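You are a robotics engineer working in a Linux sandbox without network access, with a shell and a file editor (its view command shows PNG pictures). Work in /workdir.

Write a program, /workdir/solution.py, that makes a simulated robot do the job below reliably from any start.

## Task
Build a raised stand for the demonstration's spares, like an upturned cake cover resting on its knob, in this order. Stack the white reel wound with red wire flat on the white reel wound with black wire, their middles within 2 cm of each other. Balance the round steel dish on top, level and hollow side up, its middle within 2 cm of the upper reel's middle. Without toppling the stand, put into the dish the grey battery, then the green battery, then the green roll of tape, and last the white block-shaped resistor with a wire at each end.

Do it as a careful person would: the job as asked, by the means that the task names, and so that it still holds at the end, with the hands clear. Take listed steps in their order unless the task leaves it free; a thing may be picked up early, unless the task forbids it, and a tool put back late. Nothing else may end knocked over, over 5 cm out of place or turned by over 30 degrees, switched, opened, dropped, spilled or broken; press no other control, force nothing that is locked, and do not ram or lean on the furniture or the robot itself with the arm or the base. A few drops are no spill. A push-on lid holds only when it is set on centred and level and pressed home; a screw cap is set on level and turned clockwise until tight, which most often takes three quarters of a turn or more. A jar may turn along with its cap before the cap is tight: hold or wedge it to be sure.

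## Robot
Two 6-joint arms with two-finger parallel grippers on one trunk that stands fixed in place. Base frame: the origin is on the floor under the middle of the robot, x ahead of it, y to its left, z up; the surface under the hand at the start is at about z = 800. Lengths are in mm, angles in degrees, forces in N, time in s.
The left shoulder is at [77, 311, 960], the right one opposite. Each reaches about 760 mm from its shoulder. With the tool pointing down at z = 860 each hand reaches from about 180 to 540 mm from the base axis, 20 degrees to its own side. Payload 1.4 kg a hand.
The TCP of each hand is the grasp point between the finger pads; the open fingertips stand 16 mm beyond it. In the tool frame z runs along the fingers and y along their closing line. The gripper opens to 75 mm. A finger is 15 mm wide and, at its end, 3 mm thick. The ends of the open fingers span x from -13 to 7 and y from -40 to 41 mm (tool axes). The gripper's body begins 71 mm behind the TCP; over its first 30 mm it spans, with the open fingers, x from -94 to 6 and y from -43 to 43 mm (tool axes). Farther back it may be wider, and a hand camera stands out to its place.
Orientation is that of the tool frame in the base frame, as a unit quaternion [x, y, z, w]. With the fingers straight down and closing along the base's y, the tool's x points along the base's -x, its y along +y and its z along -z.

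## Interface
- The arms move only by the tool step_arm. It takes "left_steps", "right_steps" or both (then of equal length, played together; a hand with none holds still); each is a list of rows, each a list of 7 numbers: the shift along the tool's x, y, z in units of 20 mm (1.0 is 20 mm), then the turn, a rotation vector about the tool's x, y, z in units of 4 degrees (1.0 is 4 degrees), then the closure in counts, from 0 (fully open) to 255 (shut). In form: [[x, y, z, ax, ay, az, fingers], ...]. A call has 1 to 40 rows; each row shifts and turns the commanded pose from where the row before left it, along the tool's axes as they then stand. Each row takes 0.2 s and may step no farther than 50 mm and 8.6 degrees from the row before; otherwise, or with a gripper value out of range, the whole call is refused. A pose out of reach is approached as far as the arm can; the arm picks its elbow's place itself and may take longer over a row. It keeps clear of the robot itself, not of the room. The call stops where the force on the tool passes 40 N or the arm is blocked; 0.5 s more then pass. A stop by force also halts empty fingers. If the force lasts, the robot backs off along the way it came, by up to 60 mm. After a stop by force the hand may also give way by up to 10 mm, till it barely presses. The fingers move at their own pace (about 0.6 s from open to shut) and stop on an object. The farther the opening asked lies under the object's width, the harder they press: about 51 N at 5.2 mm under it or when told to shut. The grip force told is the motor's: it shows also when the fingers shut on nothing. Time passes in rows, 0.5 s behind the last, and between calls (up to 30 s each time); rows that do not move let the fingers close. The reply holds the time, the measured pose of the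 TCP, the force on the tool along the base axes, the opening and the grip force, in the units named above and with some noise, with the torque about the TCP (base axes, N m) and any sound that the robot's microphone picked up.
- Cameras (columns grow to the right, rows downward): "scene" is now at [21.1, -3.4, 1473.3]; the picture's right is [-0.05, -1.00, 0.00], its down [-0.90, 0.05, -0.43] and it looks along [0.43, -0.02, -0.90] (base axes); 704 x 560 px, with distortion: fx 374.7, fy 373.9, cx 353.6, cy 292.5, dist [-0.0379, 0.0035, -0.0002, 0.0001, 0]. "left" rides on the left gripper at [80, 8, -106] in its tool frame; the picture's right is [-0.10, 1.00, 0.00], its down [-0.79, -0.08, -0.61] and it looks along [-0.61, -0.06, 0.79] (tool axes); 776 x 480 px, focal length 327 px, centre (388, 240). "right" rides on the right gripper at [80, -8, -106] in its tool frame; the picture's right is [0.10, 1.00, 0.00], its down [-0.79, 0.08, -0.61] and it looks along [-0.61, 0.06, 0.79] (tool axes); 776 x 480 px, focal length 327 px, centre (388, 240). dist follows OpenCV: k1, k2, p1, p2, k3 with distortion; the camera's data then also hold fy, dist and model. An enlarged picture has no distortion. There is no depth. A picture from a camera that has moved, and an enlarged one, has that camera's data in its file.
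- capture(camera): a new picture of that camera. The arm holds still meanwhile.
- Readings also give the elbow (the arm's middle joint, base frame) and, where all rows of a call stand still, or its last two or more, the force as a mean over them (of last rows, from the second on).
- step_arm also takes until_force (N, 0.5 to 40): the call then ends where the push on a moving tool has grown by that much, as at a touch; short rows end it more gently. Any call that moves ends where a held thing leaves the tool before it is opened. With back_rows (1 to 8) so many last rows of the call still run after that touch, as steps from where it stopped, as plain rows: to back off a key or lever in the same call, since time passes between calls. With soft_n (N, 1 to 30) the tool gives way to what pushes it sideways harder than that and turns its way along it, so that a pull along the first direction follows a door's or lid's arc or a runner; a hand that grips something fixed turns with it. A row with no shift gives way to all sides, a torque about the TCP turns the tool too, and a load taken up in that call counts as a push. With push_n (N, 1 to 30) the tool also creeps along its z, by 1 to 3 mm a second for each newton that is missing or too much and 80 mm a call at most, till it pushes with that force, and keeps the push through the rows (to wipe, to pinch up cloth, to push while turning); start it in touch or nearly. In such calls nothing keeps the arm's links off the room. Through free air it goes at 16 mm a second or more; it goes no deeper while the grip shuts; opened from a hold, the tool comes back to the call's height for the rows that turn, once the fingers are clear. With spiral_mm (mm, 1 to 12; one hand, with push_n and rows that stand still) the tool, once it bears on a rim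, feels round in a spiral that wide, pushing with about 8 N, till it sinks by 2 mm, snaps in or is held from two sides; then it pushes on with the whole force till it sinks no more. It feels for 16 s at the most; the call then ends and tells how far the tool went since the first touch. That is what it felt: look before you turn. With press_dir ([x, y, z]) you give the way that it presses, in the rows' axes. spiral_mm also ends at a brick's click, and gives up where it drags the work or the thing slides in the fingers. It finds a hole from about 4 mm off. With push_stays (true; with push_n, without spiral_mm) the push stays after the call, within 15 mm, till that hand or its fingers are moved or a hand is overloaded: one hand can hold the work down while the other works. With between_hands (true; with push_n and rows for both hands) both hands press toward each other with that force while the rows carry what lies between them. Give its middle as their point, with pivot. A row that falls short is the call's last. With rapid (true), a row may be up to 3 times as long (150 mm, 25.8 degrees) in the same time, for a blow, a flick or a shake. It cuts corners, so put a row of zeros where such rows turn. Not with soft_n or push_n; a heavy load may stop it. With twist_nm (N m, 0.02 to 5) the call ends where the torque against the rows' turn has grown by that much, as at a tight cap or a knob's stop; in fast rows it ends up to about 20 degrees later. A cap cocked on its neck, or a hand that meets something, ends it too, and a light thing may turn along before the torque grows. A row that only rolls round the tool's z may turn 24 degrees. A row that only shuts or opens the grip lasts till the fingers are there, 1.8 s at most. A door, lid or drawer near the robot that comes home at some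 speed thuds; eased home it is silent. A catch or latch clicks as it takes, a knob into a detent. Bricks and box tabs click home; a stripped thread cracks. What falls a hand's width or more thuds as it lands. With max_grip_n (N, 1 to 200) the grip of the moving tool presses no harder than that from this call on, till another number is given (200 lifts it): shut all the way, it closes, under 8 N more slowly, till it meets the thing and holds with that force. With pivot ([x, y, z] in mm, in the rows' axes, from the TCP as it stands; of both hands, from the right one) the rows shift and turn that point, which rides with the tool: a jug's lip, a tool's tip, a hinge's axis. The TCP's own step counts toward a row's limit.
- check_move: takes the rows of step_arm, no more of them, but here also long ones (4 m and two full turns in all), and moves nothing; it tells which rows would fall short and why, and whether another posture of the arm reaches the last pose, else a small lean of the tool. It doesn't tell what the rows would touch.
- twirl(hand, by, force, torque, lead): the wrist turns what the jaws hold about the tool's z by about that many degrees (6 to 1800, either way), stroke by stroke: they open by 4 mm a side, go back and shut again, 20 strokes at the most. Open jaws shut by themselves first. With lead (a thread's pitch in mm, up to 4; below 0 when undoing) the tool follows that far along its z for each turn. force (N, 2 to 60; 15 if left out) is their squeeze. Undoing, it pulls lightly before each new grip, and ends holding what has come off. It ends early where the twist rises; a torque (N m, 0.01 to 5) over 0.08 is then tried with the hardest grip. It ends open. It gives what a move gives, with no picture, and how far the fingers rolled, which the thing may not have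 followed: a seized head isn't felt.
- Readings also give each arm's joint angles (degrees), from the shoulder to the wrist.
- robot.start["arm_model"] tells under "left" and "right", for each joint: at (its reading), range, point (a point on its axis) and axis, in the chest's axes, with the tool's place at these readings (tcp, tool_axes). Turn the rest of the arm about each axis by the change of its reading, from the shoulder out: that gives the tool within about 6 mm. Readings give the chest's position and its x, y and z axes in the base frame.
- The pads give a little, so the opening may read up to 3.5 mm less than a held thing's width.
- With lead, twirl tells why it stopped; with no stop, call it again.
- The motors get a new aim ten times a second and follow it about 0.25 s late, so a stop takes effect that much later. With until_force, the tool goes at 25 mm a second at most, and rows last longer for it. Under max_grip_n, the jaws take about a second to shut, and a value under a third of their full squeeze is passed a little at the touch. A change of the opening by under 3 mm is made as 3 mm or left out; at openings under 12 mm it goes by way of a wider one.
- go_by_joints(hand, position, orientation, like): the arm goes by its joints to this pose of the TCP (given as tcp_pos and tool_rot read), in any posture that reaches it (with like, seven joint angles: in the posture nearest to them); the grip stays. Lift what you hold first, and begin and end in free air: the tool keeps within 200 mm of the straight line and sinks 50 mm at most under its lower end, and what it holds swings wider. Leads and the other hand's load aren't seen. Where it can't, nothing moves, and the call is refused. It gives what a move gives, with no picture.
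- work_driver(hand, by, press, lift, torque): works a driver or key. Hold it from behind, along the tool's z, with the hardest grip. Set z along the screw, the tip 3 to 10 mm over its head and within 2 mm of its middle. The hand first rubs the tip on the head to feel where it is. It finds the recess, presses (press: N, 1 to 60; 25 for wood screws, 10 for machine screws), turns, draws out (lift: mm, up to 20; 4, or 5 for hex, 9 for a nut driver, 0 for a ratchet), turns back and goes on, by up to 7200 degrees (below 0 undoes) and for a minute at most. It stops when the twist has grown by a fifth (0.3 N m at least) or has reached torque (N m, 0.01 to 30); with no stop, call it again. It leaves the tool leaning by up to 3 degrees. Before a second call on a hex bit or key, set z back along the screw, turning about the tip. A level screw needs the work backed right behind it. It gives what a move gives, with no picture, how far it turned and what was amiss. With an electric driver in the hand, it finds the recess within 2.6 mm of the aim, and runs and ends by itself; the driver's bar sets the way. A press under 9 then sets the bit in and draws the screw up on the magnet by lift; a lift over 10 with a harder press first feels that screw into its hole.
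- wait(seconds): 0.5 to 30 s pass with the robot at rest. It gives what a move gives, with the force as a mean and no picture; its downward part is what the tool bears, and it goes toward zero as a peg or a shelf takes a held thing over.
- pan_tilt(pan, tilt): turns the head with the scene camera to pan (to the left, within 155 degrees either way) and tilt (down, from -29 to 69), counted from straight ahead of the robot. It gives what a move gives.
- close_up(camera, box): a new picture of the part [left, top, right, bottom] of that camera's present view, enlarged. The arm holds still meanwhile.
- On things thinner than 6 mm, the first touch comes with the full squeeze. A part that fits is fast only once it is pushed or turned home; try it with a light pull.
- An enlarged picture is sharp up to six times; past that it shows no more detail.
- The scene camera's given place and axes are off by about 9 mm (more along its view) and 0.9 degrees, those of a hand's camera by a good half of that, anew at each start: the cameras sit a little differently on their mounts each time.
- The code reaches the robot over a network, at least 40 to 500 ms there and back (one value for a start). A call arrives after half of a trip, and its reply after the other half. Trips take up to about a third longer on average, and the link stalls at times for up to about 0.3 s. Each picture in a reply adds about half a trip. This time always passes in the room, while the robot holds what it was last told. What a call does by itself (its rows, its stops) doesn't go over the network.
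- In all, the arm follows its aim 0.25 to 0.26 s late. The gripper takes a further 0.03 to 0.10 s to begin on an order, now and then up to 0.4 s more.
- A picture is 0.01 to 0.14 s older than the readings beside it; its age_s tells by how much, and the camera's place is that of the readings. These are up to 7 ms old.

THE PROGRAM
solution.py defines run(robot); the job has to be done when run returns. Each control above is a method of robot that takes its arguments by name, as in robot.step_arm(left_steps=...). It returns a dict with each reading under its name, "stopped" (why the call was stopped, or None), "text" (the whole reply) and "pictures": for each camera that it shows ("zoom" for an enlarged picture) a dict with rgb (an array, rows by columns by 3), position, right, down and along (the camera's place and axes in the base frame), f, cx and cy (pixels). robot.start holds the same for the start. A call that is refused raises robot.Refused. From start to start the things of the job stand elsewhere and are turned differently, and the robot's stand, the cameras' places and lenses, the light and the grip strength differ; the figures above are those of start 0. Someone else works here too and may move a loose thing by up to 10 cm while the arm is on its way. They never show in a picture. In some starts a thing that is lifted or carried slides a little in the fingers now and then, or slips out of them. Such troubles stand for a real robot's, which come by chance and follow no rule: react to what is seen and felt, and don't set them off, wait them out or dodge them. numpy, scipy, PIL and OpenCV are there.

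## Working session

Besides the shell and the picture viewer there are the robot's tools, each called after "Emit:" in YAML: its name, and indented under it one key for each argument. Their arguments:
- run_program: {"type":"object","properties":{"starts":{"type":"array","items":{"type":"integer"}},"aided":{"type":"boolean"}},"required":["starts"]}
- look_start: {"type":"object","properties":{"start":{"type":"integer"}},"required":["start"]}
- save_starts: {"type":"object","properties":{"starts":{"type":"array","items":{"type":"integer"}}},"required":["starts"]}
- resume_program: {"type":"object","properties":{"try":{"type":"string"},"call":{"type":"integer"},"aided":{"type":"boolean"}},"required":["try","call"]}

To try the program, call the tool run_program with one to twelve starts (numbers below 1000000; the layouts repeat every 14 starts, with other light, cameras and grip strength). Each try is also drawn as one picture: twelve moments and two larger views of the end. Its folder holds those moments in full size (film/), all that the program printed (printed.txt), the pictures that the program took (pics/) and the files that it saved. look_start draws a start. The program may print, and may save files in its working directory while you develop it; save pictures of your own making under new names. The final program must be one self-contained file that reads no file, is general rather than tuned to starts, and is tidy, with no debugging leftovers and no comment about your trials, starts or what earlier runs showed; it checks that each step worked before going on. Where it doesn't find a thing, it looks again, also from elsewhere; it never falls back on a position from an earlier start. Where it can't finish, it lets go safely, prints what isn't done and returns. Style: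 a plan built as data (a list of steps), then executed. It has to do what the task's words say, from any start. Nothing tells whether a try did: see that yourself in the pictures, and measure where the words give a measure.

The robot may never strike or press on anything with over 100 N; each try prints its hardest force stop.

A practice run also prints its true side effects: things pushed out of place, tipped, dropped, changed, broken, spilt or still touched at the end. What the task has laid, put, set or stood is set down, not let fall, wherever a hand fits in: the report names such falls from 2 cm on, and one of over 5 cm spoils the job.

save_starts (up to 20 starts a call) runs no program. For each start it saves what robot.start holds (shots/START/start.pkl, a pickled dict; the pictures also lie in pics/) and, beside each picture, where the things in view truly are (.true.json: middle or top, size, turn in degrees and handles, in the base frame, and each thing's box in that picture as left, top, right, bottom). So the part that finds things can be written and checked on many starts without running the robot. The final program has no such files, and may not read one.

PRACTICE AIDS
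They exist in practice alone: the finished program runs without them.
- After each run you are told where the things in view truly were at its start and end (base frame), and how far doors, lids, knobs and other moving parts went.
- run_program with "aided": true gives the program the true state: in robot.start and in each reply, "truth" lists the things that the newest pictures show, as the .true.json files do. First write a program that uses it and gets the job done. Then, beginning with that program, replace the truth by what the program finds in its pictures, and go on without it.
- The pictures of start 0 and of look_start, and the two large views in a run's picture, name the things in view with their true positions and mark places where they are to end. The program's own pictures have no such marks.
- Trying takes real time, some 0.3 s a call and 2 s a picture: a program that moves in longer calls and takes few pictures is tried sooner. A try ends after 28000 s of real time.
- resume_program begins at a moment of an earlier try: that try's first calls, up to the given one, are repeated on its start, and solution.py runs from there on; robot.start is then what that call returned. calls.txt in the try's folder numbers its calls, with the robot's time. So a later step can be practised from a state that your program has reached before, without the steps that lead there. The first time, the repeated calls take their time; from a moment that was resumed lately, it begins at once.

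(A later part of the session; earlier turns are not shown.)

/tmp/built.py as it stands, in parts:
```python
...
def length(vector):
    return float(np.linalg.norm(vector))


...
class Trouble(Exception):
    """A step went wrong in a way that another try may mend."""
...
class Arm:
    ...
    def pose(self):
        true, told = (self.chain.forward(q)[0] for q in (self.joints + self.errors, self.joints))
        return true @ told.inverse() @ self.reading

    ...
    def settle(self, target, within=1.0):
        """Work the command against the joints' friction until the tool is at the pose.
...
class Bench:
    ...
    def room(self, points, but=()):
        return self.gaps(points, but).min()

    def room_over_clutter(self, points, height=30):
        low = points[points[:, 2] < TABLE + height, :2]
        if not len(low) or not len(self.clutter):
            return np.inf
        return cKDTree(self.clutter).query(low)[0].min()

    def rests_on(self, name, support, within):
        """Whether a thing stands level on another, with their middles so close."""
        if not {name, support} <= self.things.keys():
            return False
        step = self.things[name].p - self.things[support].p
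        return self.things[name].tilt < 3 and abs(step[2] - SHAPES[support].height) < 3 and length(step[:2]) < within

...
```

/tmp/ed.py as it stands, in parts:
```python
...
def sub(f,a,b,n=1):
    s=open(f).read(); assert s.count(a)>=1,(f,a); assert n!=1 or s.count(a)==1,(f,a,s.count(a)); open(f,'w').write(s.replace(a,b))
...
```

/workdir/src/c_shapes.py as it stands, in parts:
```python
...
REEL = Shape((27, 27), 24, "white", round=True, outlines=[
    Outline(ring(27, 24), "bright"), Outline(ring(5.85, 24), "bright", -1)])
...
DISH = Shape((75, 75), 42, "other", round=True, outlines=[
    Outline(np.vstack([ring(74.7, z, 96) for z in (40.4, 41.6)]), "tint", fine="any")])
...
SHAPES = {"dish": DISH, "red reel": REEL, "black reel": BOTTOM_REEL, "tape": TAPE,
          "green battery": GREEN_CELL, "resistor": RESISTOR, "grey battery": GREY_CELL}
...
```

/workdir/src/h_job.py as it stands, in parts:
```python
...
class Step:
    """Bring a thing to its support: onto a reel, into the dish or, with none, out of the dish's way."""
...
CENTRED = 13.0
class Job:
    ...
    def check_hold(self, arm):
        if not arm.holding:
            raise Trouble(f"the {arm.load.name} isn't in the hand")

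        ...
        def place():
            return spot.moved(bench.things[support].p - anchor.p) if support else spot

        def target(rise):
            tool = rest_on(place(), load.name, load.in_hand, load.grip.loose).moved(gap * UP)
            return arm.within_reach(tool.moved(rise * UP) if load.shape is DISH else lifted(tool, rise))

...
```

```bash
cd /workdir && cat src/g_plan.py
```

```text
# ---------------------------------------------------------------- choosing grips and places

# Seats on the dish's floor, as (ahead, across, yaw): the batteries side by side, the tape opposite
# them and the resistor across their near ends.
OUTER_SEAT, INNER_SEAT, TAPE_SEAT, RESISTOR_SEAT = (7, 38.5, 0), (7, 17, 0), (6, -25.5, 90), (-35, 0, 90)


@dataclass
class Grip:
    """A way to hold a thing: the tool in the thing's frame, and the openings before and after."""
    tool: Pose
    width: float
    wide: float
    loose: float
    cost: float


def lowest_tip(tool, opening):
    return tool(np.vstack(both_fingers(FINGER[:16], opening)))[:, 2].min()


def grips(shape):
    """The grips for a shape: the pads on its middle, the fingertips just above what it rests on."""
    up_the_pad = -np.array([np.sin(np.radians(FINGER_SLANT)), 0, np.cos(np.radians(FINGER_SLANT))])
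    if shape is DISH:
        for lean in (10, 20, 30):
            for sign in (1, -1):
                axes = tool_axes(0, lean, -sign * DISH_SLOPE)
                pad = np.array([0, sign * 69.5, 30])
                yield Grip(Pose(pad - axes @ (TIP + 10 * up_the_pad), axes), 3, 28, 32, abs(lean - 17) / 10)
        return
    width = 2 * shape.half[1]
    wide = min(width + 18, FULL_OPENING)
    tip_gap = 5 if shape.round else 1.5
    for lean in (10, 16, 22, 28, 34, 40):
        for side in (0,) if shape.round else (0, -7, 7, -13, 13):
            axes = tool_axes(0, lean, side)
            tool = Pose(shape.height / 2 * UP - axes @ TIP, axes)
            depth = (lowest_tip(tool, wide) - tip_gap) / (axes @ up_the_pad)[2]
            if depth > (0.5 if shape is RESISTOR else 1.5) or side == 0:
                cost = abs(lean - 20) / 12 + abs(side) / 4
                yield Grip(tool.moved(-depth * axes @ up_the_pad), width, wide, wide if shape is REEL else width + 6, cost)


def yaws_about(outward, step=15):
    return [outward + turned for turned in range(-105, 106, step)]


def crowding(room, wanted, least):
    """The cost of having less room than wanted."""
    return np.inf if room < least else 6 * (max(0, wanted - room) / (wanted - least)) ** 2


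@dataclass
class Spot:
    """A pose to leave a thing in, and what speaks against it."""
    pose: Pose
    cost: float = 0.0


def rest_on(spot, name, in_hand, opening):
    """The tool's pose that rests a held thing in a spot, with the opened fingertips no lower than it."""
    shape = SHAPES[name]
    tool = spot @ in_hand.inverse()
    foot = spot(shape.height / 2 * UP)[2] - shape.height / 2
    return tool.moved(UP * max(0, foot + 0.5 - lowest_tip(tool, opening)))


class Planner:
    """Finds the hand, the grip and the turn of the wrist that leave the most room and reach to spare."""

    def __init__(self, bench):
        self.bench = bench
        self.tried = []

    def hand_room(self, tool, opening, but):
        """Room round a hand that comes down to this pose from above."""
        points = hand_points(opening)
        swept = np.vstack([lifted(tool, rise)(points) for rise in (0, 3, 12, 25, 40, 60, 80)])
        above_bench = swept[len(FINGER) * 2:len(points), 2].min() - TABLE
        return min(self.bench.room(swept, but), above_bench)

    def wall_room(self, tool, opening):
        """Room between the fingers and the wall of the dish."""
        dish = self.bench.things["dish"]
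        x, y, z = dish.inverse()(tool(hand_points(opening))).T
        wall = DISH_INNER + (z - DISH_FLOOR) / 4
        return np.hypot(wall - np.hypot(x, y), np.maximum(z - DISH.height, 0)).min() * np.sign(
            (wall - np.hypot(x, y))[z < DISH.height].min(initial=1))

    def cost(self, arm, tool, opening, name, into_dish=False):
        if into_dish:
            cost = crowding(self.wall_room(tool, opening), 13, 5)
            if cost < np.inf:
                cost += crowding(self.hand_room(tool, 2 * SHAPES[name].half[1], [name, "dish"]), 4, 0.5) / 3
        else:
            cost = crowding(self.hand_room(tool, opening, [name]), 16, 4)
        if cost < np.inf:
            cost += arm.strain(tool.moved(12 * UP))
        if cost < np.inf and (name == "dish" or into_dish):
            cost += arm.strain(tool.moved(45 * UP))
        if cost < np.inf:
            cost += min(crowding(self.bench.room_over_clutter(tool(hand_points(opening))), 15, 0), 6)
        return cost

    def blindness(self, arm, tool, name):
        """The cost of having the dish between the hand's camera and the thing that it goes for."""
        things = self.bench.things
        if name == "dish" or "dish" not in things:
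            return 0
        points, rim = things[name](SHAPES[name].hull), things["dish"](DISH.height * UP)
        hidden = 0
        for rise in (65, 25, 0):
            rays = lifted(tool, rise)(arm.mount.p) - points
            gaps = [np.hypot(*(points + rays * ((z - points[:, 2]) / rays[:, 2])[:, None] - rim)[:, :2].T) - radius
                    for z, radius in ((rim[2], DISH.reach), (rim[2] - 32, DISH_INNER))]
            hidden = max(hidden, np.mean(np.min(gaps, 0) < 4))
        return 12 * hidden if hidden < 0.6 else np.inf

    def take_cost(self, arm, name, grip, frame):
        tool = frame @ grip.tool
        cost = grip.cost + self.cost(arm, tool, grip.wide, name)
        if cost < np.inf:
            cost += self.blindness(arm, tool, name)
            cost += 3 * sum(side == arm.side and length(tool.minus(before)) < 30 for side, before in self.tried)
        return cost

    def take_at(self, arm, name, grip):
        """The cheapest way to use this grip on a thing: the cost, and the thing's frame for it."""
        pose = self.bench.things[name]
        yaws = np.array(yaws_about(bearing(pose.p - arm.chain.base))) - pose.yaw if SHAPES[name].round else (0, 180)
        frames = [pose @ Pose(R=turn(UP * yaw)) for yaw in yaws]
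        return min(((self.take_cost(arm, name, grip, frame), frame) for frame in frames), key=lambda option: option[0])

    def leave_at(self, arm, name, grip, spots, support, limit=np.inf):
        """The cheapest of the spots for a thing held with this grip, if any costs less than the limit."""
        best = (limit, None)
        for spot in sorted(spots, key=lambda spot: spot.cost):
            if spot.cost >= best[0]:
                break
            tool = rest_on(spot.pose, name, grip.tool.inverse(), grip.loose)
            cost = spot.cost + self.cost(arm, tool, grip.loose, name, support == "dish")
            if name == "dish":
                # On the near side of the dish, the hand would hide it from the head camera.
                cost += 4 * max(0, 0.2 - heading(bearing(tool.p - spot.pose.p)) @ heading(bearing(spot.pose.p)))
            best = min(best, (cost, spot), key=lambda option: option[0])
        return best

    def choose(self, name, support):
        """The arm, grip, frame and spot for taking a thing to its support; None if there is no way."""
        options = [(*self.take_at(arm, name, grip), arm, grip) for arm in self.bench.arms
                   if length((self.bench.things[name].p - arm.chain.base)[:2]) < 720 for grip in grips(SHAPES[name])]
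        best, spots = (np.inf, None), {}
        for cost, frame, arm, grip in sorted(options, key=lambda option: option[0]):
            if cost >= best[0]:
                break
            if arm not in spots:
                spots[arm] = self.spots(arm, name, support)
            further, spot = self.leave_at(arm, name, grip, spots[arm], support, best[0] - cost)
            if spot:
                best = (cost + further, (arm, grip, frame, spot.pose))
        return best[1]

    def spots(self, arm, name, support):
        """Where a thing may be left: in the dish, on another thing or, with no support, aside on the bench."""
        if support == "dish":
            return self.in_dish(arm, name) + self.on_pile(arm, name)
        return self.on_top(arm, support) if support else self.aside(arm, name)

    def on_top(self, arm, support):
        place = self.bench.things[support].p + SHAPES[support].height * UP
        return [Spot(Pose(place, turn(UP * yaw))) for yaw in yaws_about(bearing(place - arm.chain.base))]

    def aside(self, arm, name):
        """Bare spots of the bench that are clear of the stand and handy for the hand nearest to it."""
        bench, found = self.bench, []
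        stand = bench.things.get("black reel", bench.things[name]).p
        builder = min(bench.arms, key=lambda arm: length(stand - arm.chain.base))
        for place in np.c_[bench.bare, np.full(len(bench.bare), TABLE)][::7]:
            reaches = [length((place - one.chain.base)[:2]) for one in (arm, builder)]
            clear = bench.room(place[None], [name]) > SHAPES[name].reach + 35
            if clear and length((place - stand)[:2]) > 165 and 270 < min(reaches):
                cost = length(place - bench.things[name].p) / 100 + max(0, max(reaches) - 450) / 20
                found.append(Spot(Pose(place, turn(UP * bearing(place - arm.chain.base))), cost))
        return sorted(found, key=lambda spot: spot.cost)[:200]

    def seats(self, arm, name):
        """Where a spare would best lie, so as to leave room for those yet to come."""
        bench, dish = self.bench, self.bench.things["dish"]
        outward = bearing(dish.p - arm.chain.base)
        laid = [bench.things[other] for other in SPARES[:2] if other != name and bench.in_dish(other)]
        if laid:
            offset = sum(pose.p - dish.p for pose in laid)
            yaw = laid[0].yaw + (180 if offset @ heading(laid[0].yaw) < 0 else 0)
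            layouts = [(yaw, np.sign(offset @ heading(yaw + 90)))]
        else:
            layouts = [(outward + turned, side) for turned in (-45, -30, 30, 45) for side in (1, -1)]
        ahead, across, turned = {"tape": TAPE_SEAT, "resistor": RESISTOR_SEAT}.get(name, INNER_SEAT if laid else OUTER_SEAT)
        return [Pose(dish.p + turn(UP * yaw) @ (ahead, side * across, DISH_FLOOR), turn(UP * (yaw + turned)))
                for yaw, side in layouts]

    def in_dish(self, arm, name):
        """Free spots on the dish's floor, the nearer to a seat the better."""
        bench, shape, found = self.bench, SHAPES[name], []
        dish, skin, axis = bench.things["dish"], shape.skin, Pose(shape.height / 2 * UP)
        steps = np.array([0, 2, -2, 4, -4, 7, -7, 12, -12, 20, -20, 30, -30, 45, -45, 60, -60, 70, -70])
        for seat in self.seats(arm, name):
            for shift in block(steps, steps, (0,)):
                for turned in (0, -15, 15, -30, 30, -60, 60, 90) if shape.round else (0, -8, 8):
                    pose = Pose(seat(shift), seat.R @ turn(UP * turned))
                    points = pose(skin)
                    cost = crowding(DISH_INNER - np.hypot(*(points - dish.p)[:, :2].T).max(), 8, 3) / 2
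                    if cost < np.inf:
                        cost += crowding(bench.room(points, but=[name, "dish"]), 6, 1) / 2
                    if cost < np.inf:
                        found.append(Spot(pose, cost + np.sqrt(length(shift)) + (0 if shape.round else abs(turned) / 8)))
        rolls = (0, -10, 10) if name in SPARES[:2] else (0,)
        return [Spot(spot.pose @ axis @ Pose(R=turn(UP * flip) @ turn((roll, 0, 0))) @ axis.inverse(), spot.cost + abs(roll) / 20)
                for spot in sorted(found, key=lambda spot: spot.cost)[:60] for roll in rolls for flip in (0, 180)]

    def on_pile(self, arm, name):
        """Spots on top of the tallest things in the dish, for when its floor is too full."""
        bench, dish = self.bench, self.bench.things["dish"]
        tops = [bench.things[other].p + SHAPES[other].height * UP for other in SPARES if bench.in_dish(other)]
        if not tops:
            return []
        offset = np.mean([top for top in tops if top[2] > np.max(tops, 0)[2] - 2], 0) - dish.p
        offset[:2] *= min(1, (DISH_INNER - 5 - SHAPES[name].reach) / length(offset[:2]))
        return [Spot(Pose(dish.p + offset, turn(UP * yaw)), 10 + 3 * abs(np.cos(np.radians(yaw - bearing(offset)))))
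                for yaw in yaws_about(bearing(dish.p - arm.chain.base))]
```

```bash
cd /workdir && cat src/h_job.py; cat dev/hook.py; cat dev/drop.py
```

```text
# ---------------------------------------------------------------- the job

@dataclass(frozen=True)
class Step:
    """Bring a thing to its support: onto a reel, into the dish or, with none, out of the dish's way."""
    thing: str
    support: str = None

    def __str__(self):
        if self.support is None:
            return f"move the {self.thing} clear of the stand"
        return f"put the {self.thing} {'into' if self.support == 'dish' else 'on'} the {self.support}"


def make_plan():
    return [Step("red reel", "black reel"),
            *[Step(spare) for spare in SPARES],
            Step("dish", "red reel"),
            *[Step(spare, "dish") for spare in SPARES]]


TRIES = 6
CENTRED = 13.0


class Job:
    """The moves that the plan's steps are made of, and the checks on them."""

    def __init__(self, robot):
        self.robot = robot
        self.arms = [Arm(robot, side) for side in ("left", "right")]
        self.clear_hands()
        self.bench = Bench(robot, self.arms)
        self.eyes = Eyes(robot, self.bench)
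        self.planner = Planner(self.bench)
        self.relayed = set()
        self.bench.survey()

    def is_done(self, step):
        bench = self.bench
        if step.support == "dish":
            return bench.in_dish(step.thing)
        if step.support:
            return bench.rests_on(step.thing, step.support, CENTRED)
        return bench.rests_on("dish", "red reel", 30) or not self.in_the_way(step.thing)

    def in_the_way(self, name):
        """Whether the raised dish would leave too little room to take a spare."""
        things = self.bench.things
        if not {name, "red reel"} <= things.keys() or self.bench.in_dish(name):
            return False
        raised = Pose(things["red reel"].p + REEL.height * UP)
        if length((things[name].p - raised.p)[:2]) > 220:
            return False
        self.bench.things = {**things, "dish": raised}
        cost = min(self.planner.take_at(arm, name, grip)[0] for arm in self.arms for grip in grips(SHAPES[name]))
        self.bench.things = things
        return cost > 4

    def carry_out(self, step):
        for name in filter(None, (step.thing, step.support)):
            if name not in self.bench.things:
                self.look_around(name)
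        # A part that sits badly on the stand is set down first, so that what bears it can be seen again.
        support = step.support if self.bench.things[step.thing].p[2] < TABLE + 12 else None
        choice = self.planner.choose(step.thing, support)
        if choice is None and support and step.thing not in self.relayed:
            self.relayed.add(step.thing)
            choice, support = self.planner.choose(step.thing, None), None
        if choice is None:
            raise Trouble(f"no hand can get at the {step.thing}")
        arm, grip, frame, spot = choice
        self.planner.tried.append((arm.side, frame @ grip.tool))
        self.take(arm, step.thing, grip, frame)
        self.leave(arm, spot, support)

    def clear_hands(self):
        """Put back whatever a hand still holds, and park both."""
        for arm in self.arms:
            for _ in range(3):
                if self.attempt(f"clear the {arm.side} hand", self.clear_hand, arm):
                    break

    def clear_hand(self, arm):
        if arm.holding:
            arm.go(arm.within_reach(lifted(arm.pose, 20)), speed=60)
            self.leave(arm, arm.load.home, None)
        elif arm.load:
            self.bench.things[arm.load.name] = arm.load.home
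            arm.load = None
        arm.park()

    def attempt(self, aim, action, *arguments):
        """Returns whether the action went through."""
        try:
            action(*arguments)
        except (Trouble, self.robot.Refused) as trouble:
            print(f"Trying to {aim}: {trouble}")
            return False
        return True

    def look_around(self, name):
        """Search for a thing with the hands' cameras, from several places."""
        for arm in sorted(self.arms, key=lambda arm: arm.side != ("right" if name in SPARES else "left")):
            self.get_bearings(arm)
            inward = -np.sign(arm.chain.base[1])
            for swing, yaw in ((40, 40), (20, 70), (0, 0), (-30, -30)):
                place = arm.chain.base * (1, 1, 0) + 380 * heading(inward * swing) + (TABLE + 130) * UP
                self.travel(arm, Pose(place, tool_axes(inward * yaw, 5)))
                if self.eyes.look_for(arm, name):
                    arm.park()
                    return
            arm.park()
        raise Trouble(f"the {name} is nowhere to be seen")

    def travel(self, arm, goal):
        """Go to a pose over the things in between, no higher than it takes to clear them."""
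        start, goal = arm.pose, arm.within_reach(goal)
        shape = hand_points(arm.aperture if arm.aperture else arm.opening)
        if arm.load:
            shape = np.vstack([shape, arm.load.in_hand(arm.load.shape.skin)])
        margin = 32 if arm.load else 35
        for level in np.arange(min(start.p[2], goal.p[2]), TABLE + 220, 10):
            ends = [arm.within_reach(pose.moved(UP * max(0, level - pose.p[2]))) for pose in (start, goal)]
            points = np.vstack([between(*ends, share, arm.chain.base)(shape) for share in np.linspace(0, 1, 25)])
            if min(self.bench.room(points), self.bench.room_over_clutter(points, 45)) > margin:
                break
        way = [pose for pose, end in zip(ends, (start, goal)) if pose.p[2] > end.p[2] + 1]
        arm.go(*way, goal, speed=100 if arm.load else 160)

    def get_bearings(self, arm):
        """A first look from high up, at several things at once."""
        if arm.sighted and arm.mount_known:
            return
        base = arm.chain.base
        near = sorted((pose.p for pose in self.bench.things.values()), key=lambda p: length((p - base)[:2]))[:3]
        way = (np.mean(near, 0) - base) * (1, 1, 0) if near else 400 * heading(0)
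        for turned in (0, 15, -15):
            place = np.r_[(base + way * min(1 - 40 / length(way), 400 / length(way)))[:2], TABLE + 160]
            self.travel(arm, Pose(place, tool_axes(bearing(way) + turned, 10)))
            if len(self.eyes.sight(arm)) > (1 if turned == 0 else 0) and arm.mount_known:
                return
        raise Trouble(f"the {arm.side} hand can't make out where it is")

    def check_hold(self, arm):
        if not arm.holding:
            raise Trouble(f"the {arm.load.name} isn't in the hand")

    def take(self, arm, name, grip, frame):
        """Bring the open hand round a thing, looking again on the way down, and lift it."""
        bench, shape = self.bench, SHAPES[name]
        self.get_bearings(arm)
        planned = bench.things[name]

        def thing():
            change = bench.things[name].minus(planned)
            return frame.moved(change[:3], UP * change[5])

        arm.aperture = grip.wide
        self.travel(arm, lifted(frame @ grip.tool, 65))
        for rise in (shape.height / 2 + 18, 5, 0):
            if name not in self.eyes.sight(arm, name) and rise:
                arm.go(arm.within_reach(lifted(thing() @ grip.tool, 65)))
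                if name in SPARES:
                    del bench.things[name]
                raise Trouble(f"the {name} isn't where it was")
            touched = arm.settle(arm.within_reach(lifted(thing() @ grip.tool, rise)), 2.0 if rise > 5 else 1.2)
            if touched:
                break
        above = lowest_tip(arm.pose, arm.opening) - TABLE
        if touched and above < 8:
            arm.learn(arm.pose.moved(-above * UP))
        elif touched:
            arm.go(arm.within_reach(lifted(thing() @ grip.tool, 65)))
            raise Trouble(f"a finger met something at the {name}")
        in_hand = arm.pose.inverse() @ thing()
        if shape is not DISH:
            middle = grip.tool.inverse()(shape.height / 2 * UP)
            in_hand = grip.tool.inverse().moved((in_hand(shape.height / 2 * UP) - middle) * (1, 0, 1))
        arm.load = Load(name, in_hand, grip, thing())
        del bench.things[name]
        bench.carried.add(name)
        arm.grip(0, force=200 if shape is DISH else 40)
        if not grip.width - 4.5 < arm.opening < grip.width + 4 or not arm.holding:
            self.let_go(arm, arm.load.home)
            raise Trouble(f"the fingers didn't close well on the {name}")
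        arm.go(arm.within_reach(arm.pose.moved((40 if shape is DISH else 30) * UP)), speed=50)
        self.check_hold(arm)
        self.eyes.sight(arm)

    def leave(self, arm, spot, support):
        """Carry the held thing to a spot, lower it there under the camera's eye, and let go."""
        bench, load = self.bench, arm.load
        anchor = bench.things.get(support)
        gap = 4.0 if support == "dish" else -1.5 if load.shape is REEL else 0.5

        def place():
            return spot.moved(bench.things[support].p - anchor.p) if support else spot

        def target(rise):
            tool = rest_on(place(), load.name, load.in_hand, load.grip.loose).moved(gap * UP)
            return arm.within_reach(tool.moved(rise * UP) if load.shape is DISH else lifted(tool, rise))

        heights = (60, 35, 15, 5, 0) if support == "dish" else (38, 20, 8, 0)
        self.travel(arm, target(heights[0]))
        for rise in heights[1:]:
            self.check_hold(arm)
            seen = self.eyes.sight(arm, support if load.shape is not DISH else None)
            if load.shape is DISH:
                self.eyes.watch_dish(arm)
            elif support and support not in seen and (rise == heights[1] or support == "dish" and rise > 8):
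                raise Trouble(f"the {support} isn't where it was")
            if arm.settle(target(rise), 2.0 if rise > 8 else 1.5):
                break
        self.check_hold(arm)
        self.let_go(arm, place())

    def let_go(self, arm, pose):
        """Open the fingers round a thing that rests in this pose, and draw them up."""
        self.bench.things[arm.load.name] = pose
        arm.grip(arm.load.grip.loose)
        arm.load = None
        arm.glide(arm.command.moved(lifted(arm.pose, 30).p - arm.pose.p))
        arm.go(arm.within_reach(lifted(arm.pose, 45)), speed=80)


def run(robot):
    plan, job = make_plan(), Job(robot)
    tries = dict.fromkeys(plan, 0)
    while step := next((step for step in plan if not job.is_done(step)), None):
        if tries[step] == TRIES:
            break
        tries[step] += 1
        job.attempt(step, job.carry_out, step)
        job.clear_hands()
        job.bench.survey()
    left = [step for step in plan if step.support and not job.is_done(step)]
    print("Not done: " + "; ".join(map(str, left)) if left else "The stand is built and the spares are in the dish.")


# ---- development hooks
import pickle, time, traceback
np.set_printoptions(precision=1, suppress=True, linewidth=200)
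_LOG=[]; _T={'t':0,'truth':{}}
_NAMES={'red reel of hook-up wire':'red reel','black reel of hook-up wire':'black reel','steel parts dish':'dish','insulating tape':'tape','grey penlight cell':'grey battery','green penlight cell':'green battery','cement power resistor':'resistor'}
class _Spy:
    def __init__(s,r): s._r=r; s.start=r.start; s.Refused=r.Refused; s.n=0
    def __getattr__(s,k):
        def f(**a):
            r=getattr(s._r,k)(**a); s.n+=1; _T['n']=s.n
            _T['t']=r.get('t',_T['t'])
            for t in r.get('truth') or []:
                if t['name'] in _NAMES: _T['truth'][_NAMES[t['name']]]=t
            if r.get('stopped'): _p('STOPPED',r['stopped'])
            for line in r['text'].split('\n'):
                if 'sound' in line or 'heard' in line: _p('SOUND',line)
            _LOG.append((k,a,{x:({c:{u:w for u,w in p.items() if u!='rgb'} for c,p in y.items()} if x=='pictures' else y) for x,y in r.items() if x!='text'}))
            return r
        return f
def _p(*a): print(f"[{_T.get('n',0)} {_T['t']:.0f}s]",*a)
def _tr(n):
    t=_T['truth'].get(n)
    return '' if not t else f"| true {t['centre']} tilt {t['tilt']} yaw {t['yaw']}"
def _wrap(cls,name,after):
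    if not hasattr(cls,name): return
    f=getattr(cls,name)
    def g(self,*a,**k):
        arm=self if cls is Arm else (a[0] if a and isinstance(a[0],Arm) else None)
        pre=arm.pose if arm else None; ih=arm.load.in_hand if arm and arm.load else None
        t=time.process_time(); r=f(self,*a,**k); after(self,a,r,pre,ih,time.process_time()-t); return r
    setattr(cls,name,g)
def _mid(n,p): return p(SHAPES[n].height/2*UP)
def _rel(s,arm,w):
    T=_T['truth']; n=arm.load.name
    if w in T and n in T and w in s.bench.things:
        return f" RELERR {_mid(n,arm.pose@arm.load.in_hand)-_mid(w,s.bench.things[w])-np.array(T[n]['centre'])+T[w]['centre']}"
    return ''
def _sight(s,a,r,pre,ih,dt):
    arm=a[0]; w=a[1] if len(a)>1 else None
    o=f"  sight {arm.side} {w} fix {arm.pose.minus(pre)} [{_T.pop('marks','')}]"
    if arm.load:
        at=arm.pose@arm.load.in_hand; o+=f" load {_T.pop('load',0):.2f} d{arm.load.in_hand.minus(ih)} at {_mid(arm.load.name,at)} tilt {at.tilt:.1f} {_tr(arm.load.name)}"+_rel(s,arm,w)
    _p(o)
_wrap(Eyes,'sight',_sight)
def _al(s,a,r,*_):
    sc=sum(b.match*b.seen for b in r[1].values())
    if 'marks' not in _T or sc>_T['sc']: _T.update(sc=sc,marks=' '.join(f"{n[:5]}:{r[1][n].match:.1f}" if n in r[1] else f"!{n[:5]}" for n in a[2]))
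_wrap(Eyes,'align',_al)
_sight0=Eyes.sight
def _s0(s,arm,wanted=None):
    pk=lambda p: None if p is None else (p.p.copy(),p.R.copy())
    _LOG.append(('state',{},dict(side=arm.side,wanted=wanted,mount=pk(arm.mount),mount_known=arm.mount_known,errors=arm.errors.copy(),reading=pk(arm.reading),joints=arm.joints.copy(),opening=arm.opening,sighted=pk(arm.sighted),load=arm.load and (arm.load.name,pk(arm.load.in_hand),pk(arm.load.as_taken)),things={n:pk(p) for n,p in s.bench.things.items()})))
    return _sight0(s,arm,wanted)
Eyes.sight=_s0
_wrap(Eyes,'measure_load',lambda s,a,r,*_: _T.update(load=r))
_wrap(Eyes,'watch_dish',lambda s,a,r,pre,ih,dt: _p(f'  watch {r:.2f}',a[0].pose.minus(pre),_mid('dish',a[0].pose@ih),f"tilt {(a[0].pose@ih).tilt:.1f}",_tr('dish'),_rel(s,a[0],'red reel')))
def _map(s,a,r,*_):
    _p('SURVEY',f'{_[-1]:.1f}s')
    for n,p in s.things.items():
        old=_T.setdefault('shown',{}).get(n)
        if old is None or length(old-p.p)>2.5: _T['shown'][n]=p.p; _p('  map',n,_mid(n,p),f'yaw {p.yaw:.0f} tilt {p.tilt:.1f}',_tr(n))
    if len(s.things)<7: _p('  MISSING',set(SHAPES)-set(s.things))
    _LOG.append(('map',{},{'things':{n:(p.p,p.R) for n,p in s.things.items()},'head_error':(s.head_error.p,s.head_error.R) if s.head_error else None}))
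_wrap(Bench,'survey',_map)
_wrap(Arm,'settle',lambda s,a,r,pre,ih,dt: _p('  settle','TOUCH' if r else '',pre.minus(a[0])[:3],'->',s.pose.minus(a[0]),'lead',s.command.minus(s.reading)[:3]) if r or length(s.pose.minus(a[0])[:3])>a[1]+.5 or _VERBOSE else 0)
_wrap(Arm,'grip',lambda s,a,r,pre,ih,dt: _p('  grip',s.side,a,s.opening,'moved',s.pose.minus(pre)[:3],_tr(s.load.name) if s.load else ''))
def _axes(R): t=turn_of(turn(-UP*tool_yaw(R))@R@DOWN); return f"yaw {wrapped(tool_yaw(R)):.0f} lean {-t[1]:.0f} side {t[0]:.0f}"
_wrap(Planner,'choose',lambda s,a,r,pre,ih,dt: _p('CHOOSE',a,None if r is None else (r[0].side,_axes((r[2]@r[1].tool).R),f"room {s.hand_room(r[2]@r[1].tool,r[1].wide,[a[0]]):.0f}"),f'{dt:.1f}s'))
_leave=Job.leave
def _l(s,arm,spot,support):
    n=arm.load.name; tool=rest_on(spot,n,arm.load.in_hand,arm.load.grip.loose)
    _p('LEAVE',n,support,_mid(n,spot)-(s.bench.things[support].p if support else 0),_axes(tool.R),f"wall {s.planner.wall_room(tool,arm.load.grip.loose):.0f} room {s.planner.hand_room(tool,arm.load.grip.loose,['dish']):.0f}" if support=='dish' else '')
    return _leave(s,arm,spot,support)
Job.leave=_l
_VERBOSE=False
_run=run
def run(robot):
    pickle.dump({k:({c:{u:w for u,w in p.items() if u!='rgb'} for c,p in v.items()} if k=='pictures' else v) for k,v in robot.start.items()},open('start.pkl','wb'))
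    try: _run(_Spy(robot))
    except Exception: traceback.print_exc(file=__import__('sys').stdout)
    pickle.dump(_LOG,open('log.pkl','wb'))
    for n in SHAPES:
        if n in _T['truth']: print(n,_tr(n))
    print(' '*2600+'\n.')


# ---- development: forced drops
_travel=Job.travel
def _dropping(s,arm,goal):
    if 'drops' not in _T:
        rng=np.random.default_rng(int(abs(s.robot.start['left_tcp_pos'][0]*10+s.robot.start['right_tcp_pos'][1]*100)))
        _T['drops']={str(n):float(rng.choice([0,0.25,0.5])) for n in rng.choice(['red reel','dish',*SPARES],3,replace=False)}
        _p('DROPS',_T['drops'])
    if arm.load and arm.load.name in _T['drops']:
        n=arm.load.name; f=_T['drops'].pop(n)
        if f:
            mid=between(arm.pose,goal,f,arm.chain.base); mid.p[2]=max(goal.p[2],mid.p[2]); _travel(s,arm,mid)
        _p('DROP',n,f,_tr(n))
        if n=='dish':
            arm.play([arm.command.moved(UP*k) for k in range(1,12)],rest=8,max_grip_n=1)
        arm.grip(min(75,arm.opening+8)); arm.grip(0)
        arm.command,arm.adrift=arm.reading,True
        raise Trouble('dropped')
    return _travel(s,arm,goal)
Job.travel=_dropping
```

```bash
cd /workdir && sed -n 85,135p src/f_bench.py; ls runs | tail -20; cat dev/lib.py dev/ed.py dev/sum.sh
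```

```text
        self.carried = set()
        self.hidden = {}
        self.clutter = np.zeros((0, 2))
        self.bare = np.zeros((0, 2))
        self.head_error = None
        robot.pan_tilt(pan=0, tilt=HEAD_TILT)
        picture = robot.capture(camera="scene")["pictures"]["scene"]
        self.head = View(picture, Body(camera_pose(picture)))

    def close_up(self, points):
        """An enlarged head camera picture that takes in the points, with the hands masked."""
        pixels, size = self.head.project(points), self.head.size
        low, high = pixels.min(0) - 6, pixels.max(0) + 6
        half = size * np.clip(((high - low) / size).max(), 1 / 6, 1) / 2
        middle = np.clip((low + high) / 2, half, size - half)
        box = [int(value) for value in (*(middle - half), *(middle + half))]
        picture = self.robot.close_up(camera="scene", box=box)["pictures"]["zoom"]
        view = View(picture, Body(camera_pose(picture) @ (self.head_error or Pose())))
        for arm in self.arms:
            for part in hand_parts(arm.opening):
                view.hide(arm.pose(part), int(view.f / 150))
        return view

    def close_up_of(self, shape, pose):
        return self.close_up(pose(shape.hull * (1.25, 1.25, 1)))

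    def overview(self):
        """Three enlarged pictures that cover the bench in front of the robot, and the patch that each is for."""
        (x, y), (deep, wide) = WORK_CENTRE, WORK_HALF
        for middle in (y + wide / 1.5, y, y - wide / 1.5):
            patch = block((x - deep, x + deep), (middle - wide / 3 - 50, middle + wide / 3 + 50), (TABLE,))
            yield self.close_up(patch), (x, middle), (deep, wide / 3)

    def survey(self):
        """Map everything anew. What the stand hides stays where it was last seen."""
        tiles, sightings, inside = list(self.overview()), {}, {}
        last, self.things = self.things, {}
        for name in SHAPES:
            before = last.get(name)
            if pose := self.under_stand(name, before):
                self.things[name] = pose
            elif name in inside and before and before.p[2] > TABLE + 5:
                self.things[name] = inside[name]
            elif sighting := self.find(name, tiles, before):
                self.things[name], sightings[name] = sighting[1].pose, sighting
            elif name in inside:
                self.things[name] = inside[name]
            elif name in SPARES and before and self.dish_may_hide(name, before):
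                self.things[name] = before
            if name == "dish" and name in self.things:
                inside = self.look_into_dish()
014_start11
015_start11
016_start11
017_start11
018_start11
019_start11
020_start11
020_start20
020_start21
020_start22
020_start23
020_start24
020_start25
020_start27
021_start28
021_start29
021_start30
021_start31
021_start32
021_start33
import sys,glob,types,pickle,numpy as np,cv2
sys.path.insert(0,'/workdir/dev')
from mont import mont
np.set_printoptions(precision=2,suppress=True,linewidth=200)
src=''.join(open(f).read() for f in sorted(glob.glob('/workdir/src/*.py')))
S=types.ModuleType('S'); sys.modules['S']=S; open('/tmp/built.py','w').write(src); exec(compile(src,'/tmp/built.py','exec'),S.__dict__)
NAMES={'red reel':'red reel of hook-up wire','black reel':'black reel of hook-up wire','dish':'steel parts dish','tape':'insulating tape','grey battery':'grey penlight cell','green battery':'green penlight cell','resistor':'cement power resistor'}
def true_poses(tr):
    T={t['name']:t for t in tr}
    return {n:S.Pose([*T[m]['centre'][:2],T[m]['foot_top_z'][0]],S.turn([0,0,T[m]['yaw']])) for n,m in NAMES.items() if m in T}
def draw(view,bodies,im=None):
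    im=np.clip(255*(view.rgb/255.)**.7,0,255).astype(np.uint8) if im is None else im
    im[view.clear==0]//=2
    for b in bodies:
        for o in b.outlines:
            pts,e,n,vis,hit=view.edges(o,b.pose,2); px=view.project(pts)
            for p,q,v,h in zip(px,e,vis,hit):
                if v: cv2.circle(im,(int(p[0]*16),int(p[1]*16)),16,(0,255,0) if h and np.linalg.norm(p-q)<1.5 else (255,0,0),-1,cv2.LINE_AA,4)
    return im
import json,os
from PIL import Image
def load_run(run):
    """log entries with the rgb put back into the pictures"""
    L=pickle.load(open(f'{run}/log.pkl','rb'))
    files=[f for f in sorted(glob.glob(f'{run}/pics/*.png')) if not os.path.basename(f).startswith('000_')]
    metas=[(f,json.load(open(f[:-4]+'.json'))) for f in files]
    k=0
    for i,(c,a,r) in enumerate(L):
        if c in('capture','close_up'):
            for cam,p in r['pictures'].items():
                while not metas[k][0].endswith(cam+'.png'): k+=1
                p['file']=metas[k][0]; p['rgb']=np.array(Image.open(metas[k][0]).convert('RGB')); k+=1
    return L
def last_reading(L,i):
    while 't' not in L[i][2] or 'left_tcp_pos' not in L[i][2]: i-=1
    return L[i][2]
class Dummy:
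    def __init__(s,start): s.start=start
import re
def sub(f,a,b,n=1):
    s=open(f).read(); assert s.count(a)>=1,(f,a); assert n!=1 or s.count(a)==1,(f,a,s.count(a)); open(f,'w').write(s.replace(a,b))
def between(f,a,b,new):
    s=open(f).read(); i=s.index(a); j=s.index(b,i+1) if b else len(s); open(f,'w').write(s[:i]+new+s[j:])
#!/bin/bash
for d in "$@"; do echo "== $d"; grep -E "Trying|TOUCH|SOUND|STOP|MISSING|Traceback|Error|Not done|LEAVE.* None|watch 0\.[0-4]" $d/printed.txt | cut -c1-${W:-150} | head -${N:-12}; done
```

```bash
cd /workdir && grep -h -E "LEAVE|TOUCH" runs/020_*/printed.txt runs/021_*/printed.txt | grep -B1 TOUCH | cut -c1-170 | grep -v '^--' | head -90
```

```text
[30 44s] LEAVE red reel black reel [ 0.  0. 36.] yaw -44 lean 21 side -0 
[46 68s]   settle TOUCH [-0.3  0.7  8.6] -> [ 0.7 -1.5  2.6 -0.4 -0.4 -0.2] lead [-0.1  1.  -6.3]
[77 109s] LEAVE dish red reel [ 0.  0. 45.] yaw -30 lean 19 side -19 
[125 174s]   settle TOUCH [-0.9  0.5  4.9] -> [-1.2 -0.6  4.6 -0.4  0.4  0.3] lead [ -3.2  -0.3 -10.6]
[30 36s] LEAVE red reel black reel [ 0.  0. 36.] yaw -40 lean 21 side -0 
[48 59s]   settle TOUCH [-1.  -1.1  8.7] -> [ 0.8 -1.9  2.2 -0.5 -0.4 -0.1] lead [-0.7  2.7 -7.8]
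[32 41s] LEAVE red reel black reel [ 0.  0. 36.] yaw -87 lean 21 side 0 
[48 65s]   settle TOUCH [-0.1  1.   7.1] -> [ 2.8 -3.2  2.7 -0.6 -0.5 -0. ] lead [-2.1  2.2 -4.6]
[30 40s] LEAVE red reel black reel [ 0.  0. 36.] yaw 3 lean 28 side -0 
[49 67s]   settle TOUCH [-0.4  0.2  7.2] -> [ 1.4 -0.6  2.  -0.  -0.5 -0. ] lead [-0.1  0.1 -4.8]
[35 50s] LEAVE red reel None [449.4 310.9 812. ] yaw 62 lean 21 side -0 
[50 70s]   settle TOUCH [0.8 0.7 8.9] -> [ 0.2  0.2  2.7  0.1 -0.4  0. ] lead [-1.1  0.6 -4.8]
[78 96s] LEAVE red reel black reel [ 0.  0. 36.] yaw -40 lean 21 side 0 
[92 114s]   settle TOUCH [0.5 0.1 8.1] -> [ 1.5 -1.1  1.4 -0.3 -0.4  0.2] lead [-2.4  0.3 -5. ]
[50 62s] LEAVE red reel black reel [ 0.  0. 36.] yaw -43 lean 21 side -0 
[65 86s]   settle TOUCH [-1.8  1.9  8.6] -> [ 2.8 -3.   3.4 -0.7 -0.7  0. ] lead [-0.9  2.8 -5.3]
[200 266s] LEAVE dish red reel [ 0.  0. 45.] yaw -29 lean 18 side -18 
[247 326s]   settle TOUCH [0.6 0.6 4.3] -> [ 0.1  0.8  1.7  0.2 -0.1 -0.1] lead [-1.2 -0.4 -5.9]
[144 188s] LEAVE dish red reel [ 0.  0. 45.] yaw -21 lean 19 side -17 
[187 237s]   settle TOUCH [ 0.2 -1.8  3.8] -> [ 0.4 -0.   1.7  0.1 -0.2 -0.3] lead [-3.   1.9 -6. ]
[80 84s] LEAVE red reel black reel [ 0.  0. 36.] yaw -47 lean 21 side -0 
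[93 102s]   settle TOUCH [-0.1  1.   7.1] -> [ 2.  -1.6  2.2 -0.4 -0.5  0.1] lead [-0.4  3.4 -7.1]
[30 47s] LEAVE red reel black reel [ 0.  0. 36.] yaw -32 lean 21 side 0 
[43 70s]   settle TOUCH [-0.8 -0.1  8.6] -> [ 1.4 -0.7  2.5 -0.5 -0.3 -0.1] lead [ 0.7  3.5 -7.3]
[118 185s] LEAVE red reel black reel [ 0.  0. 36.] yaw 80 lean 21 side 0 
[125 199s]   settle TOUCH [ 1.3  0.  12.8] -> [ 1.5  0.5 12.8  1.8 -0.5 -0. ] lead [-2.5  1.4 -4.4]
```

```bash
cd /workdir && grep -n -E "DROP|STOP|Trying|grip|CHOOSE|SOUND" runs/021_start29/printed.txt | cut -c1-220 | head -60
```

```text
9:[16 11s] CHOOSE ('red reel', 'black reel') ('left', 'yaw -2 lean 22 side -0', 'room 56') 0.7s
10:[16 11s] DROPS {'tape': 0.25, 'dish': 0.25, 'green battery': 0.5}
14:Trying to put the red reel on the black reel: the red reel isn't where it was
17:[37 39s] CHOOSE ('red reel', 'black reel') ('left', 'yaw 10 lean 22 side -0', 'room 68') 0.4s
21:[48 60s]   grip left (0,) 52.0 moved [-1.2 -0.  -1.2] | true [463.0, 380.0, 812.0] tilt 0 yaw -161.0
28:[66 87s]   grip left (72,) 72.0 moved [ 0.1  0.2 -0.1] | true [437.0, -36.0, 836.0] tilt 0 yaw 148.0
31:[80 98s] CHOOSE ('tape', None) ('right', 'yaw 38 lean 22 side -0', 'room 21') 0.7s
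36:[92 121s]   grip right (0,) 60.6 moved [-0.1  0.3 -0.1] | true [498.0, -115.0, 810.0] tilt 0 yaw 77.0
39:[95 125s] DROP tape 0.25 | true [494.0, -130.0, 841.0] tilt 2 yaw 71.0
40:[96 127s]   grip right (68.6,) 68.4 moved [-0.9 -0.3 -0.1] | true [496.0, -135.0, 809.0] tilt 0 yaw 76.0
41:[97 128s]   grip right (0,) 0.0 moved [-0.7 -0.6  0.7] | true [496.0, -135.0, 809.0] tilt 0 yaw 76.0
42:Trying to move the tape clear of the stand: dropped
45:[111 136s] CHOOSE ('resistor', None) ('right', 'yaw 83 lean 22 side -0', 'room 20') 0.6s
49:[127 166s]   grip right (0,) 9.1 moved [-0.  -0.4 -0.1] | true [376.0, -92.0, 805.0] tilt 0 yaw -96.0
55:[140 183s]   grip right (16,) 16.1 moved [-0.2 -0.2 -0.2] | true [363.0, -183.0, 804.0] tilt 0 yaw -158.0
58:[154 192s] CHOOSE ('dish', 'red reel') ('left', 'yaw -18 lean 21 side -17', 'room 69') 0.6s
62:[165 213s]   grip left (0,) 3.9 moved [ 1.5 -1.9  0.6] | true [454.0, 108.0, 822.0] tilt 1 yaw 80.0
65:[168 218s] DROP dish 0.25 | true [438.0, 86.0, 892.0] tilt 5 yaw 77.0
66:[169 224s] STOPPED stopped in row 19 (left hand): the held thing left the tool; the commanded pose is now the measured one
67:Trying to put the dish on the red reel: the left arm stopped: stopped in row 19 (left hand): the held thing left the tool; the commanded pose is now the measured one
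70:[182 230s] CHOOSE ('dish', 'red reel') ('left', 'yaw -35 lean 21 side -17', 'room 69') 0.6s
75:[198 264s]   grip left (0,) 4.7 moved [ 1.  -2.1  1.2] | true [450.0, 96.0, 823.0] tilt 2 yaw 84.0
84:[220 289s]   grip left (32,) 31.7 moved [ 2.5 -4.5  8.1] | true [439.0, -36.0, 869.0] tilt 0 yaw 91.0
87:[233 301s] CHOOSE ('grey battery', 'dish') ('right', 'yaw 80 lean 22 side -0', 'room 62') 0.6s
92:[248 328s]   grip right (0,) 13.0 moved [ 1.3 -0.2 -0.2] | true [495.0, -283.0, 807.0] tilt 6 yaw 80.0
99:[266 352s]   grip right (20,) 20.0 moved [ 0.  -0.1  0. ] | true [408.0, -17.0, 869.0] tilt 16 yaw 65.0
102:[278 362s] CHOOSE ('green battery', 'dish') ('right', 'yaw -81 lean 22 side -0', 'room 64') 0.2s
106:[295 388s]   grip right (0,) 13.0 moved [-0.   0.2 -0.1] | true [400.0, -391.0, 807.0] tilt 4 yaw 100.0
109:[298 394s] DROP green battery 0.5 | true [413.0, -210.0, 936.0] tilt 2 yaw 172.0
110:[299 396s] SOUND heard: thud
111:[299 396s]   grip right (21.0,) 20.8 moved [-0.1  1.3 -0. ] | true [434.0, -209.0, 807.0] tilt 5 yaw 175.0
112:[300 398s]   grip right (0,) 0.0 moved [0.  0.6 0.4] | true [434.0, -209.0, 807.0] tilt 5 yaw 175.0
113:Trying to put the green battery into the dish: dropped
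116:[312 403s] CHOOSE ('green battery', 'dish') ('right', 'yaw -5 lean 22 side 0', 'room 31') 0.3s
120:[322 425s]   grip right (0,) 13.0 moved [ 0.1 -1.  -0.4] | true [434.0, -210.0, 807.0] tilt 5 yaw 176.0
121:[323 427s] STOPPED stopped in row 6 (right hand): the held thing left the tool; the commanded pose is now the measured one
122:Trying to put the green battery into the dish: the right arm stopped: stopped in row 6 (right hand): the held thing left the tool; the commanded pose is now the measured one
125:[334 433s] CHOOSE ('green battery', 'dish') ('right', 'yaw -5 lean 22 side -0', 'room 26') 0.2s
129:[345 453s]   grip right (0,) 13.0 moved [-0.  -1.5 -0.2] | true [433.0, -202.0, 807.0] tilt 91 yaw 176.0
130:[346 456s] STOPPED stopped in row 6 (right hand): the held thing left the tool; the commanded pose is now the measured one
131:Trying to put the green battery into the dish: the right arm stopped: stopped in row 6 (right hand): the held thing left the tool; the commanded pose is now the measured one
134:[357 462s] CHOOSE ('green battery', 'dish') ('right', 'yaw -3 lean 22 side -0', 'room 19') 0.2s
138:[367 481s]   grip right (0,) 13.0 moved [ 0.3 -0.3  0. ] | true [430.0, -192.0, 807.0] tilt 178 yaw 179.0
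145:[386 506s]   grip right (20,) 20.0 moved [ 0.1 -0.2  0. ] | true [426.0, -25.0, 869.0] tilt 170 yaw -115.0
149:[397 518s] CHOOSE ('tape', 'dish') ('right', 'yaw 111 lean 34 side 0', 'room 13') 0.4s
153:[410 544s]   grip right (0,) 60.8 moved [ 0.1 -0.2 -1.1] | true [497.0, -134.0, 810.0] tilt 0 yaw 76.0
161:[433 576s]   grip right (68,) 67.9 moved [ 0.2  0.1 -0.2] | true [466.0, -44.0, 871.0] tilt 0 yaw -32.0
164:[443 585s] CHOOSE ('resistor', 'dish') ('right', 'yaw 22 lean 22 side -0', 'room 21') 0.1s
168:[453 603s]   grip right (0,) 9.1 moved [-0.1  0.2 -0.1] | true [363.0, -183.0, 805.0] tilt 0 yaw -158.0
175:[470 624s]   grip right (16,) 16.1 moved [ 0.2  0.1 -0. ] | true [422.0, -69.0, 866.0] tilt 0 yaw 155.0
```

```bash
cd /workdir && cat > /tmp/e.py <<'E'
from ed import *
f='src/h_job.py'
sub(f,'''            if arm.settle(target(rise), 2.0 if rise > 8 else 1.5):
                break
        self.check_hold(arm)
''','''            if arm.settle(target(rise), 2.0 if rise > 8 else 1.5):
                break
        self.check_hold(arm)
        if support and arm.pose.p[2] > target(8).p[2]:
            raise Trouble(f"the {load.name} met something before it was down")
''')
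sub(f,'TRIES = 6','TRIES = 8')
sub(f,'''    return [Step("red reel", "black reel"),
''','''    return [Step("dish"),
            Step("red reel", "black reel"),
''')
sub(f,'''"""Bring a thing to its support: onto a reel, into the dish or, with none, out of the dish's way."""''','''"""Bring a thing to its support: onto a reel, into the dish or, with none, out of the stand's way."""''')
sub(f,'''        """Whether the raised dish would leave too little room to take a spare."""
        things = self.bench.things
''','''        """Whether the dish leaves no room for the upper reel, or the raised dish too little to take a spare."""
        things = self.bench.things
        if name == "dish":
            if not {name, "black reel"} <= things.keys() or self.bench.rests_on("red reel", "black reel", CENTRED):
                return False
            return length(things[name].p - things["black reel"].p) < DISH.reach + REEL.reach + 6
''')
f='src/g_plan.py'
sub(f,'''            clear = bench.room(place[None], [name]) > SHAPES[name].reach + 35
            if clear and''','''            room = min(bench.room(place[None], [name]) - 35, bench.room_over_clutter(place[None]) - 5)
            if room > SHAPES[name].reach and''')
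E
./py /tmp/e.py && ./build && sed -n 40,75p src/h_job.py; cat dev/plan_test.py | head -40; ls shots | tr '\n' ' '
```

```text
1673 solution.py
        self.bench.survey()

    def is_done(self, step):
        bench = self.bench
        if step.support == "dish":
            return bench.in_dish(step.thing)
        if step.support:
            return bench.rests_on(step.thing, step.support, CENTRED)
        return bench.rests_on("dish", "red reel", 30) or not self.in_the_way(step.thing)

    def in_the_way(self, name):
        """Whether the dish leaves no room for the upper reel, or the raised dish too little to take a spare."""
        things = self.bench.things
        if name == "dish":
            if not {name, "black reel"} <= things.keys() or self.bench.rests_on("red reel", "black reel", CENTRED):
                return False
            return length(things[name].p - things["black reel"].p) < DISH.reach + REEL.reach + 6
        if not {name, "red reel"} <= things.keys() or self.bench.in_dish(name):
            return False
        raised = Pose(things["red reel"].p + REEL.height * UP)
        if length((things[name].p - raised.p)[:2]) > 220:
            return False
        self.bench.things = {**things, "dish": raised}
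        cost = min(self.planner.take_at(arm, name, grip)[0] for arm in self.arms for grip in grips(SHAPES[name]))
        self.bench.things = things
        return cost > 4

    def carry_out(self, step):
        for name in filter(None, (step.thing, step.support)):
            if name not in self.bench.things:
                self.look_around(name)
        # A part that sits badly on the stand is set down first, so that what bears it can be seen again.
        support = step.support if self.bench.things[step.thing].p[2] < TABLE + 12 else None
        choice = self.planner.choose(step.thing, support)
        if choice is None and support and step.thing not in self.relayed:
            self.relayed.add(step.thing)
from lib import *
from tools_common import *
import time
def ax(R): t=S.turn_of(S.turn(-S.UP*S.tool_yaw(R))@R@S.DOWN); return f"y{S.wrapped(S.tool_yaw(R)):4.0f} l{-t[1]:3.0f} s{t[0]:3.0f}"
for s in map(int,sys.argv[1:]):
    st=start(s); arms=[S.Arm(Dummy(st),side) for side in('left','right')]
    b=S.Bench.__new__(S.Bench); b.arms=arms; b.things=true_poses(truth(s).values()); b.clutter=np.zeros((0,2)); b.carried=set()
    g=S.block(np.arange(330,520,5),np.arange(-450,450,5),(0,))[:,:2]; b.bare=g
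    P=S.Planner(b); job=S.Job.__new__(S.Job); job.bench=b; job.planner=P; job.arms=arms
    print('start',s,'stand',b.things['black reel'].p, 'missing',set(S.SHAPES)-set(b.things))
    for step in S.make_plan():
        if step.thing not in b.things or job.is_done(step): continue
        t=time.process_time(); c=P.choose(step.thing,step.support); dt=time.process_time()-t
        if not c: print('   NONE',step); continue
        arm,grip,frame,spot=c; n=step.thing
        tool=S.rest_on(spot,n,grip.tool.inverse(),grip.loose)
        o=f"   {n:14s}>{str(step.support):10s} {arm.side:5s} take {ax((frame@grip.tool).R)} room {P.hand_room(frame@grip.tool,grip.wide,[n]):3.0f} strain {arm.strain((frame@grip.tool).moved(12*S.UP)):.1f}| leave {ax(tool.R)} strain {arm.strain(tool.moved(45*S.UP)):.1f} {dt:.1f}s"
        if step.support=='dish':
            d=b.things['dish']; pts=spot(S.SHAPES[n].skin)
            o+=f" at {spot.p-d.p} wall {P.wall_room(tool,grip.loose):.0f} fing {P.hand_room(tool,grip.width,[n,'dish']):.0f} thing {b.room(pts,[n,'dish']):.0f} twall {S.DISH_INNER-np.hypot(*(pts-d.p)[:,:2].T).max():.0f}"
        print(o)
        mid=spot(S.SHAPES[n].height/2*S.UP)
        b.things[n]=S.Pose(mid-S.SHAPES[n].height/2*S.UP,S.turn([0,0,spot.yaw]))
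0 1 10 11 12 13 14 15 16 17 18 19 2 3 4 5 6 7 8 9 
```

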